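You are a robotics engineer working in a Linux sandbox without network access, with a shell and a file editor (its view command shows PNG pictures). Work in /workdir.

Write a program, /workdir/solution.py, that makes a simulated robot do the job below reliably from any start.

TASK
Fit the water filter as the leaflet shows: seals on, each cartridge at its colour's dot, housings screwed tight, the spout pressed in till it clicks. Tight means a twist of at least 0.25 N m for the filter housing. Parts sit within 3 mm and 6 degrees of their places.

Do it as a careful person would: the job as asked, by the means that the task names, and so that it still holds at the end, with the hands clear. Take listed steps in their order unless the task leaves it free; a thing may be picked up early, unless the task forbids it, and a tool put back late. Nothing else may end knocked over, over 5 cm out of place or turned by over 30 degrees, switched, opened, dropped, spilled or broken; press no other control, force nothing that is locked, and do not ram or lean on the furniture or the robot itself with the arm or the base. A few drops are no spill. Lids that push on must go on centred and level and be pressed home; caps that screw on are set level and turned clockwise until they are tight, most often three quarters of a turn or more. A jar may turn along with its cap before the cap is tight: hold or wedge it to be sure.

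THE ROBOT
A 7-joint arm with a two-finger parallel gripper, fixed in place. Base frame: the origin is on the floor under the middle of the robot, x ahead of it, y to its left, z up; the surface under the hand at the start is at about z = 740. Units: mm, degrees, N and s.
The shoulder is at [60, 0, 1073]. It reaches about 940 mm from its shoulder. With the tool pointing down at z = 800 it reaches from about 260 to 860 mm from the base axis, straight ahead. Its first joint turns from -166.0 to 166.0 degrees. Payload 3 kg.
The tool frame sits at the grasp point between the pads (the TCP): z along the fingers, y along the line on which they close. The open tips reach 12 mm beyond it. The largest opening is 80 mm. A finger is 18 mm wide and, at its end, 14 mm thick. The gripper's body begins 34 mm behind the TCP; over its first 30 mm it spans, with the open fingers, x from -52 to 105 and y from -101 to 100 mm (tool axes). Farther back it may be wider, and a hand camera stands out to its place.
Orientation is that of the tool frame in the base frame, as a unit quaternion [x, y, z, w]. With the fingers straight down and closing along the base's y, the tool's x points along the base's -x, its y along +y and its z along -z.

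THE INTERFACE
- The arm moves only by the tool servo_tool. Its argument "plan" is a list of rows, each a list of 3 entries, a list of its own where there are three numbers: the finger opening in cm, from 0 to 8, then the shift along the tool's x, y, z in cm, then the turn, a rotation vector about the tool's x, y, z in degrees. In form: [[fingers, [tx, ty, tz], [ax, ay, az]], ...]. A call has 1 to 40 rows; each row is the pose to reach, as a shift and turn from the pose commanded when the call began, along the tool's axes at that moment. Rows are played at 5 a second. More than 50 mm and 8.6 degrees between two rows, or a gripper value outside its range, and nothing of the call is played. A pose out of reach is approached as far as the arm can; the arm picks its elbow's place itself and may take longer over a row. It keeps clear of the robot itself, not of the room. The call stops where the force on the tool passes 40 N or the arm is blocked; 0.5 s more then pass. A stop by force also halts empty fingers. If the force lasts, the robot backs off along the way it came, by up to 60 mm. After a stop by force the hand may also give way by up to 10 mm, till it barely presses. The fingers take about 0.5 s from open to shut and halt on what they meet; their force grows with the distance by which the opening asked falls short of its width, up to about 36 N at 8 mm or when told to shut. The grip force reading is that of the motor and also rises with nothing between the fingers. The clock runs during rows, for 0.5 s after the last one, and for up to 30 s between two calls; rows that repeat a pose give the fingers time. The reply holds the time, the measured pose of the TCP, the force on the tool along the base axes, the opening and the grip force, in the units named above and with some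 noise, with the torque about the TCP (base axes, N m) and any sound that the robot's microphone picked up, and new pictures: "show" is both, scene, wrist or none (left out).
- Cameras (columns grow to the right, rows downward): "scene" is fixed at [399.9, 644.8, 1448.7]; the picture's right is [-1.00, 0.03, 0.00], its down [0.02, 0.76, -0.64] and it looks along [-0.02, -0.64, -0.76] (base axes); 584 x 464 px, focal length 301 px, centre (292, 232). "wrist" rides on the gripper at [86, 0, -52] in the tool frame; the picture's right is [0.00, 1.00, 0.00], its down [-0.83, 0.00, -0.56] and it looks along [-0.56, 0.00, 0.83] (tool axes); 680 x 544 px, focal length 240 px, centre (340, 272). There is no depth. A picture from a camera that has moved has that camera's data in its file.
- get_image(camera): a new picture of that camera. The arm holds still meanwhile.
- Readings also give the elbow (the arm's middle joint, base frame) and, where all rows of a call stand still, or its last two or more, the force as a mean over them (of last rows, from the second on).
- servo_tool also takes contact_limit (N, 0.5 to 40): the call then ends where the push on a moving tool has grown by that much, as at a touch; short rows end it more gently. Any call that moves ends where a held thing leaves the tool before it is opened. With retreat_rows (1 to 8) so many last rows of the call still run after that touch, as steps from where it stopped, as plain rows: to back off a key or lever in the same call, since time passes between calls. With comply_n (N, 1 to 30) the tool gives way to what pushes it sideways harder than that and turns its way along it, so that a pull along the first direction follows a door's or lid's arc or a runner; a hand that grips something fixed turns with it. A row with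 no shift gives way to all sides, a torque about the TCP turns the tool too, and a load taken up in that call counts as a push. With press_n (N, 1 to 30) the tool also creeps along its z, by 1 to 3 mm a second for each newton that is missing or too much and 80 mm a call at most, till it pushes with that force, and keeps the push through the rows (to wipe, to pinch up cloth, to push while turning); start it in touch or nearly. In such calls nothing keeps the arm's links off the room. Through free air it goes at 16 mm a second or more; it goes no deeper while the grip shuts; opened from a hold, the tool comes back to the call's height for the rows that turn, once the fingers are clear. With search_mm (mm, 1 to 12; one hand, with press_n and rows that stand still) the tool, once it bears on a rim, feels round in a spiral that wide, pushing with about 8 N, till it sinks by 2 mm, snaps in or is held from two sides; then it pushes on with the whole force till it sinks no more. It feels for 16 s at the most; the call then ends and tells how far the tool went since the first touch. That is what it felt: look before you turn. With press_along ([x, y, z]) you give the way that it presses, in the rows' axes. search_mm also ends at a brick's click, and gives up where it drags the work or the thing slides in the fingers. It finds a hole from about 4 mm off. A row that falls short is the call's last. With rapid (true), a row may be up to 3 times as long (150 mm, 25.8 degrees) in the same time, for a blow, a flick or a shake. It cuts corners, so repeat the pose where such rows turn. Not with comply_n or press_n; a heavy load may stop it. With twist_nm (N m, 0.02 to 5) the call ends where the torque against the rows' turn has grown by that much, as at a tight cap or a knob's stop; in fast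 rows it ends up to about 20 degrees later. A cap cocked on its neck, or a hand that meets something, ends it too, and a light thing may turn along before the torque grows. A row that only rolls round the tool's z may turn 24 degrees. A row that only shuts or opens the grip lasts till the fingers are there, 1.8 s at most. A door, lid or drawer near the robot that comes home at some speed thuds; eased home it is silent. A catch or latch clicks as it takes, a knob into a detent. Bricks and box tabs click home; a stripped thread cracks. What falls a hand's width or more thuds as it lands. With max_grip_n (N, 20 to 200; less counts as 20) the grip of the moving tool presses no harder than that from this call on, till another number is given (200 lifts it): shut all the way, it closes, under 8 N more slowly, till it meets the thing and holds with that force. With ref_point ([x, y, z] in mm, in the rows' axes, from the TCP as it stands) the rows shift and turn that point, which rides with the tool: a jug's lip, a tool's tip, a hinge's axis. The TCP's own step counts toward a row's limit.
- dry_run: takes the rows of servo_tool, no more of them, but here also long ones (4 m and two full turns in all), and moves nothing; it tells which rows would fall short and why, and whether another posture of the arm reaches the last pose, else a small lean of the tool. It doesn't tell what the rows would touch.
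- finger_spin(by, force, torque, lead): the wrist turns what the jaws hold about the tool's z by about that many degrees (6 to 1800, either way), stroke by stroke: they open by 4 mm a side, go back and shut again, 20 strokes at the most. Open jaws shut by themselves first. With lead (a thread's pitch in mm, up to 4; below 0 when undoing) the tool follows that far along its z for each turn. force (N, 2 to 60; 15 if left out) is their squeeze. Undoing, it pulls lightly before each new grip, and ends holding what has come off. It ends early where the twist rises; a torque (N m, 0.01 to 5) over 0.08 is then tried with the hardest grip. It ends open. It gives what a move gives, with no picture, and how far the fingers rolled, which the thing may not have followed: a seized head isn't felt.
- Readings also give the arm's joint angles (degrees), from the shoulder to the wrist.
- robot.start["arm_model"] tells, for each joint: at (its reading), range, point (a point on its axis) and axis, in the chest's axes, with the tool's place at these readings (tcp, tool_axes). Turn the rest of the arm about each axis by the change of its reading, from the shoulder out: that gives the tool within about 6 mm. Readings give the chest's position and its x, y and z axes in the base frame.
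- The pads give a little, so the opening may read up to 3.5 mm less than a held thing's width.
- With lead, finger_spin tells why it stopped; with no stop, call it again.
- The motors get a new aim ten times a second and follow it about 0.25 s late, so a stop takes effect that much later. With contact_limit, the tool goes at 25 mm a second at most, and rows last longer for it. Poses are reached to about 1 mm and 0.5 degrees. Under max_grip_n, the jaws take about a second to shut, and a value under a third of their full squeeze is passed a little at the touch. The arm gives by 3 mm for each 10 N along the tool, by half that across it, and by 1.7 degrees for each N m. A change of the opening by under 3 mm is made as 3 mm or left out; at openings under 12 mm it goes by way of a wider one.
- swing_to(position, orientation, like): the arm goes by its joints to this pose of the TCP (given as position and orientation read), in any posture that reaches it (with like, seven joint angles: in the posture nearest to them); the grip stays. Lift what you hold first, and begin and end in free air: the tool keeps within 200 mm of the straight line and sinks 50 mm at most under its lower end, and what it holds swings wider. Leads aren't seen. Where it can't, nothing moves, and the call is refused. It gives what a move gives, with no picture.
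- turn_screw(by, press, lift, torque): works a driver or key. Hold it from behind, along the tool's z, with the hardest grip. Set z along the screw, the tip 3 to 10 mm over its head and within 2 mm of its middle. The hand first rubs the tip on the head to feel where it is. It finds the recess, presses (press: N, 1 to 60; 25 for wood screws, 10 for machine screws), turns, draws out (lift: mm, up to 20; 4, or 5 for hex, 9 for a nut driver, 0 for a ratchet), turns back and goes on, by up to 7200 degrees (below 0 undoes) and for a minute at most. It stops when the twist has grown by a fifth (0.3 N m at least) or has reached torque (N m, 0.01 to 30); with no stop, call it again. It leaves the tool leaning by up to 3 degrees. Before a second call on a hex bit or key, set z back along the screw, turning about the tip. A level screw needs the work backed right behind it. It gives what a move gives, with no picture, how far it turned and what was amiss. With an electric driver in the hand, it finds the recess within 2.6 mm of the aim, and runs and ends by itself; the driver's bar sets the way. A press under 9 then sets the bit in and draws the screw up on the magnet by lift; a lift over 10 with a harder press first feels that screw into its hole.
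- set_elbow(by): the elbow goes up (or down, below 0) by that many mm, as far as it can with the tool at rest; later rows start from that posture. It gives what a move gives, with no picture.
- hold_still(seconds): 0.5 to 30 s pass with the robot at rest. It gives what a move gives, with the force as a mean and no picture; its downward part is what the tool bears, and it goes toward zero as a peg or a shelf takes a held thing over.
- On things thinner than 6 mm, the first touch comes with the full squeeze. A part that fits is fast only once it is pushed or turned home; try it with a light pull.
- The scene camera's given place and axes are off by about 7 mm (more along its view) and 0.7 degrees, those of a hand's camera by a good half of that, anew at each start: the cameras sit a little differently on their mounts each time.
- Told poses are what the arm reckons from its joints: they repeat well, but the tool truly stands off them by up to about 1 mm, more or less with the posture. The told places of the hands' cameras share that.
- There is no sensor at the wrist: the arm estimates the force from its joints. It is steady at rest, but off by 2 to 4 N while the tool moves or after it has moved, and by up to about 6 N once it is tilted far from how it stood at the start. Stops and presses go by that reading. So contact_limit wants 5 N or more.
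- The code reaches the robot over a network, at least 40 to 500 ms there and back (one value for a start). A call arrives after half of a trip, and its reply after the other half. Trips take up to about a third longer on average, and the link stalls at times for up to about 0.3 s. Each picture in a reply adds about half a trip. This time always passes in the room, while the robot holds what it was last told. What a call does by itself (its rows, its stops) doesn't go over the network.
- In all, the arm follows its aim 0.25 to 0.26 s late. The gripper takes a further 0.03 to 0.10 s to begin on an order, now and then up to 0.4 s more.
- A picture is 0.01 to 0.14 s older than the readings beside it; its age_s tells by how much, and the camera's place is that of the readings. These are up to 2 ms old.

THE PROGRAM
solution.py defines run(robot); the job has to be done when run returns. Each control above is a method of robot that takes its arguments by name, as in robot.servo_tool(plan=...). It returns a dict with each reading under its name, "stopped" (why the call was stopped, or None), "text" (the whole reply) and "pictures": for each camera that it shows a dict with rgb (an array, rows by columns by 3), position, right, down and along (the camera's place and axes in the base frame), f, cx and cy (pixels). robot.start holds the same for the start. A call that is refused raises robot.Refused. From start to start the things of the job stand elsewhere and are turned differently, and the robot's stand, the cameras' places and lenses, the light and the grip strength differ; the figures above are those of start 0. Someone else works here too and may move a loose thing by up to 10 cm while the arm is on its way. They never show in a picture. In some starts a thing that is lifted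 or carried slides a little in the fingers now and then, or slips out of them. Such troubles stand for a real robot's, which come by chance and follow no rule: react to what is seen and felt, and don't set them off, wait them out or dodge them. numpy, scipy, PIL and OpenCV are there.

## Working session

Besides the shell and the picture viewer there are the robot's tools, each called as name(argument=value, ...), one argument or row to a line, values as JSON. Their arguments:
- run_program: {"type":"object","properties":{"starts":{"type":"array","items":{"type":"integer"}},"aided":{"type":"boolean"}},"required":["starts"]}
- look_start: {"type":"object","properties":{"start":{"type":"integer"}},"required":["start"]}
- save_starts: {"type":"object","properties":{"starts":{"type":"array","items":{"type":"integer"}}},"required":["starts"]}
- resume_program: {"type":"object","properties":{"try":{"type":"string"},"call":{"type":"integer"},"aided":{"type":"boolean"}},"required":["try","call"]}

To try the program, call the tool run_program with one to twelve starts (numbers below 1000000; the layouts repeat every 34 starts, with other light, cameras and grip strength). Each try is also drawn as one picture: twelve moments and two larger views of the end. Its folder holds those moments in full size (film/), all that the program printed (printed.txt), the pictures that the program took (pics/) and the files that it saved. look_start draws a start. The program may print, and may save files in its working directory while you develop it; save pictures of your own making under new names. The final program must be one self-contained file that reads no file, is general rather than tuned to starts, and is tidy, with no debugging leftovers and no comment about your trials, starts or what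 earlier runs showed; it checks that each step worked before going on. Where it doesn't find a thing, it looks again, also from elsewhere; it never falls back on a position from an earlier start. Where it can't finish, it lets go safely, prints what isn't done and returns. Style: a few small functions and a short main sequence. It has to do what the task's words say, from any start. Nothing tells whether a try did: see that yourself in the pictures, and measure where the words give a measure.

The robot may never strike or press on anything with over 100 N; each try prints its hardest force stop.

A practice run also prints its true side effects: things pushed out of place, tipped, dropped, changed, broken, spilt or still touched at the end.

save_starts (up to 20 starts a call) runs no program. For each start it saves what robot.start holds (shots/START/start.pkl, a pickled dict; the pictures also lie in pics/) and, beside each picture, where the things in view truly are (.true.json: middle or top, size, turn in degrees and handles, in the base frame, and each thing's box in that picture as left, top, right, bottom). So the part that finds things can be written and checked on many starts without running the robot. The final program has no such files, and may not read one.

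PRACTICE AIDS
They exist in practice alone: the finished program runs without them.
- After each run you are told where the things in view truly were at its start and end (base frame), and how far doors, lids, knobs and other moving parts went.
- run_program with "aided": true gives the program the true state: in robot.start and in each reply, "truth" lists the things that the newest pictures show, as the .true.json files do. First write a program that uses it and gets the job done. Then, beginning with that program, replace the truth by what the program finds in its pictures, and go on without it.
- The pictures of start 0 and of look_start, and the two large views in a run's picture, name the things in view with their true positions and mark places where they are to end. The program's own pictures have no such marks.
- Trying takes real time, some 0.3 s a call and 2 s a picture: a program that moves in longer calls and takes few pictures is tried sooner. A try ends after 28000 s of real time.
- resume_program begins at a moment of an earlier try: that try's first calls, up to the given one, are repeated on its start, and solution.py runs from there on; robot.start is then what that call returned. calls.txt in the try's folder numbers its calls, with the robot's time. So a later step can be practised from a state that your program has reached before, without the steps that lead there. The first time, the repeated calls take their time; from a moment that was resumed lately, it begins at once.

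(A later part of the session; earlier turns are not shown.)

View /workdir/m.png

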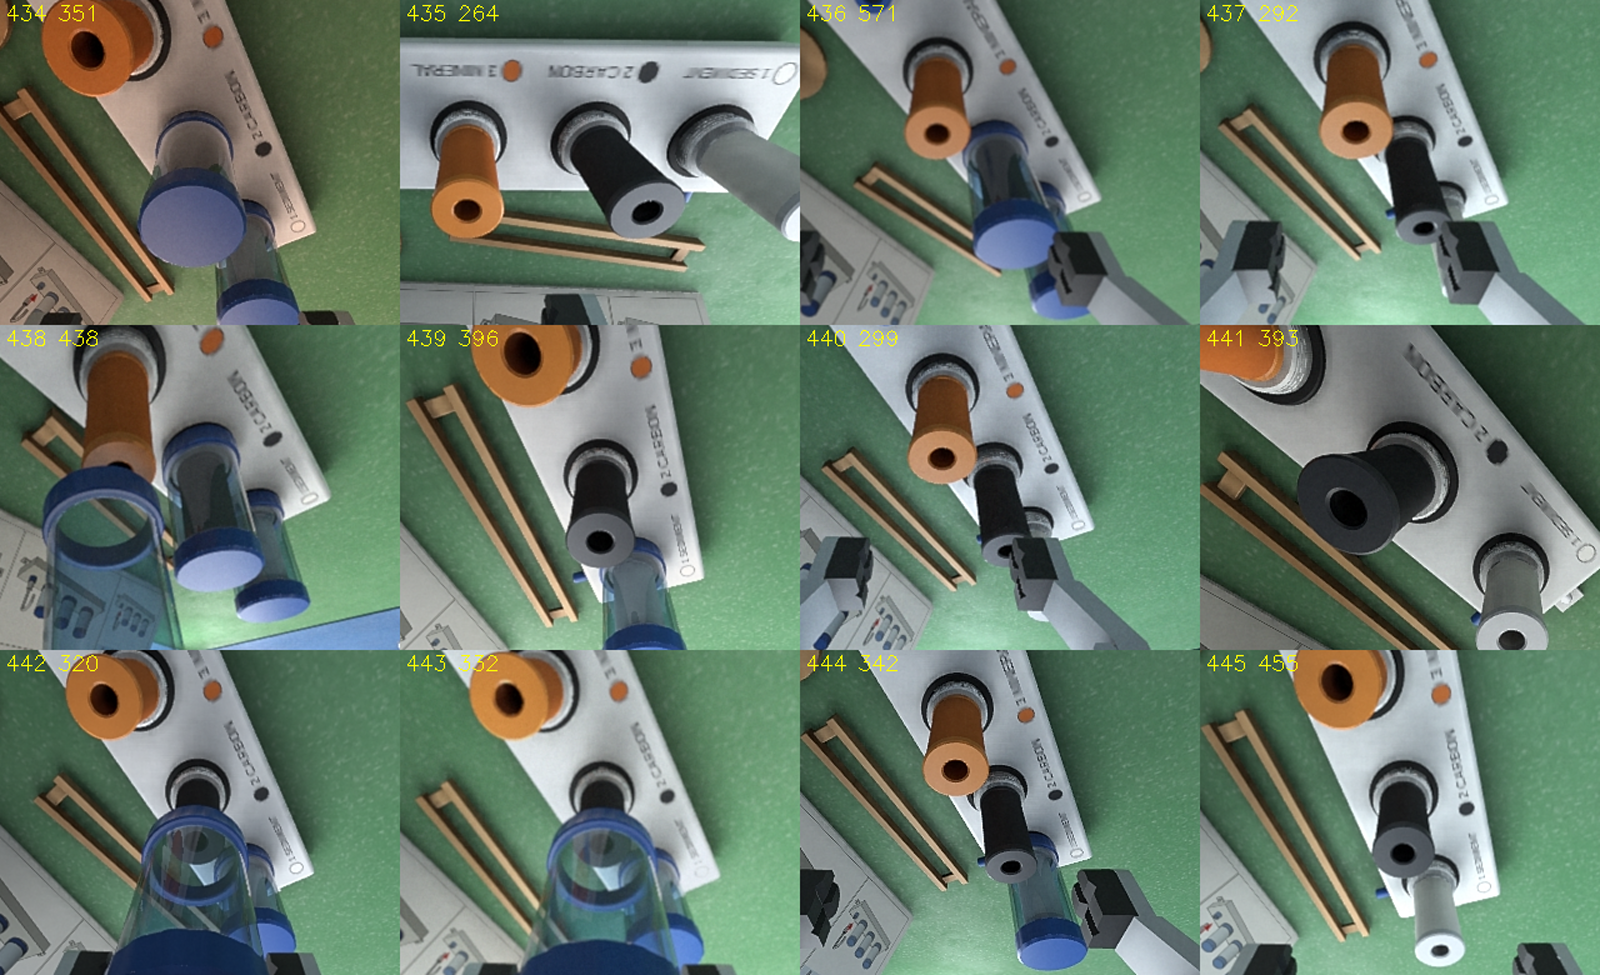

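```bash
cd /workdir && cmp solution.py runs/053_start445/solution.py && cmp solution.py final_053.py && echo same; grep -n -i 'DEV\b\|truth\|open(\|pickle' solution.py; grep -n 'print(' solution.py; awk 'length>120' solution.py | wc -l
```

```text
same
763:    def is_open(self, points):
1392:            print(f"A try failed: {trouble}")
1415:        print(f"Not done: {', '.join(left)} ({trouble})")
0
```

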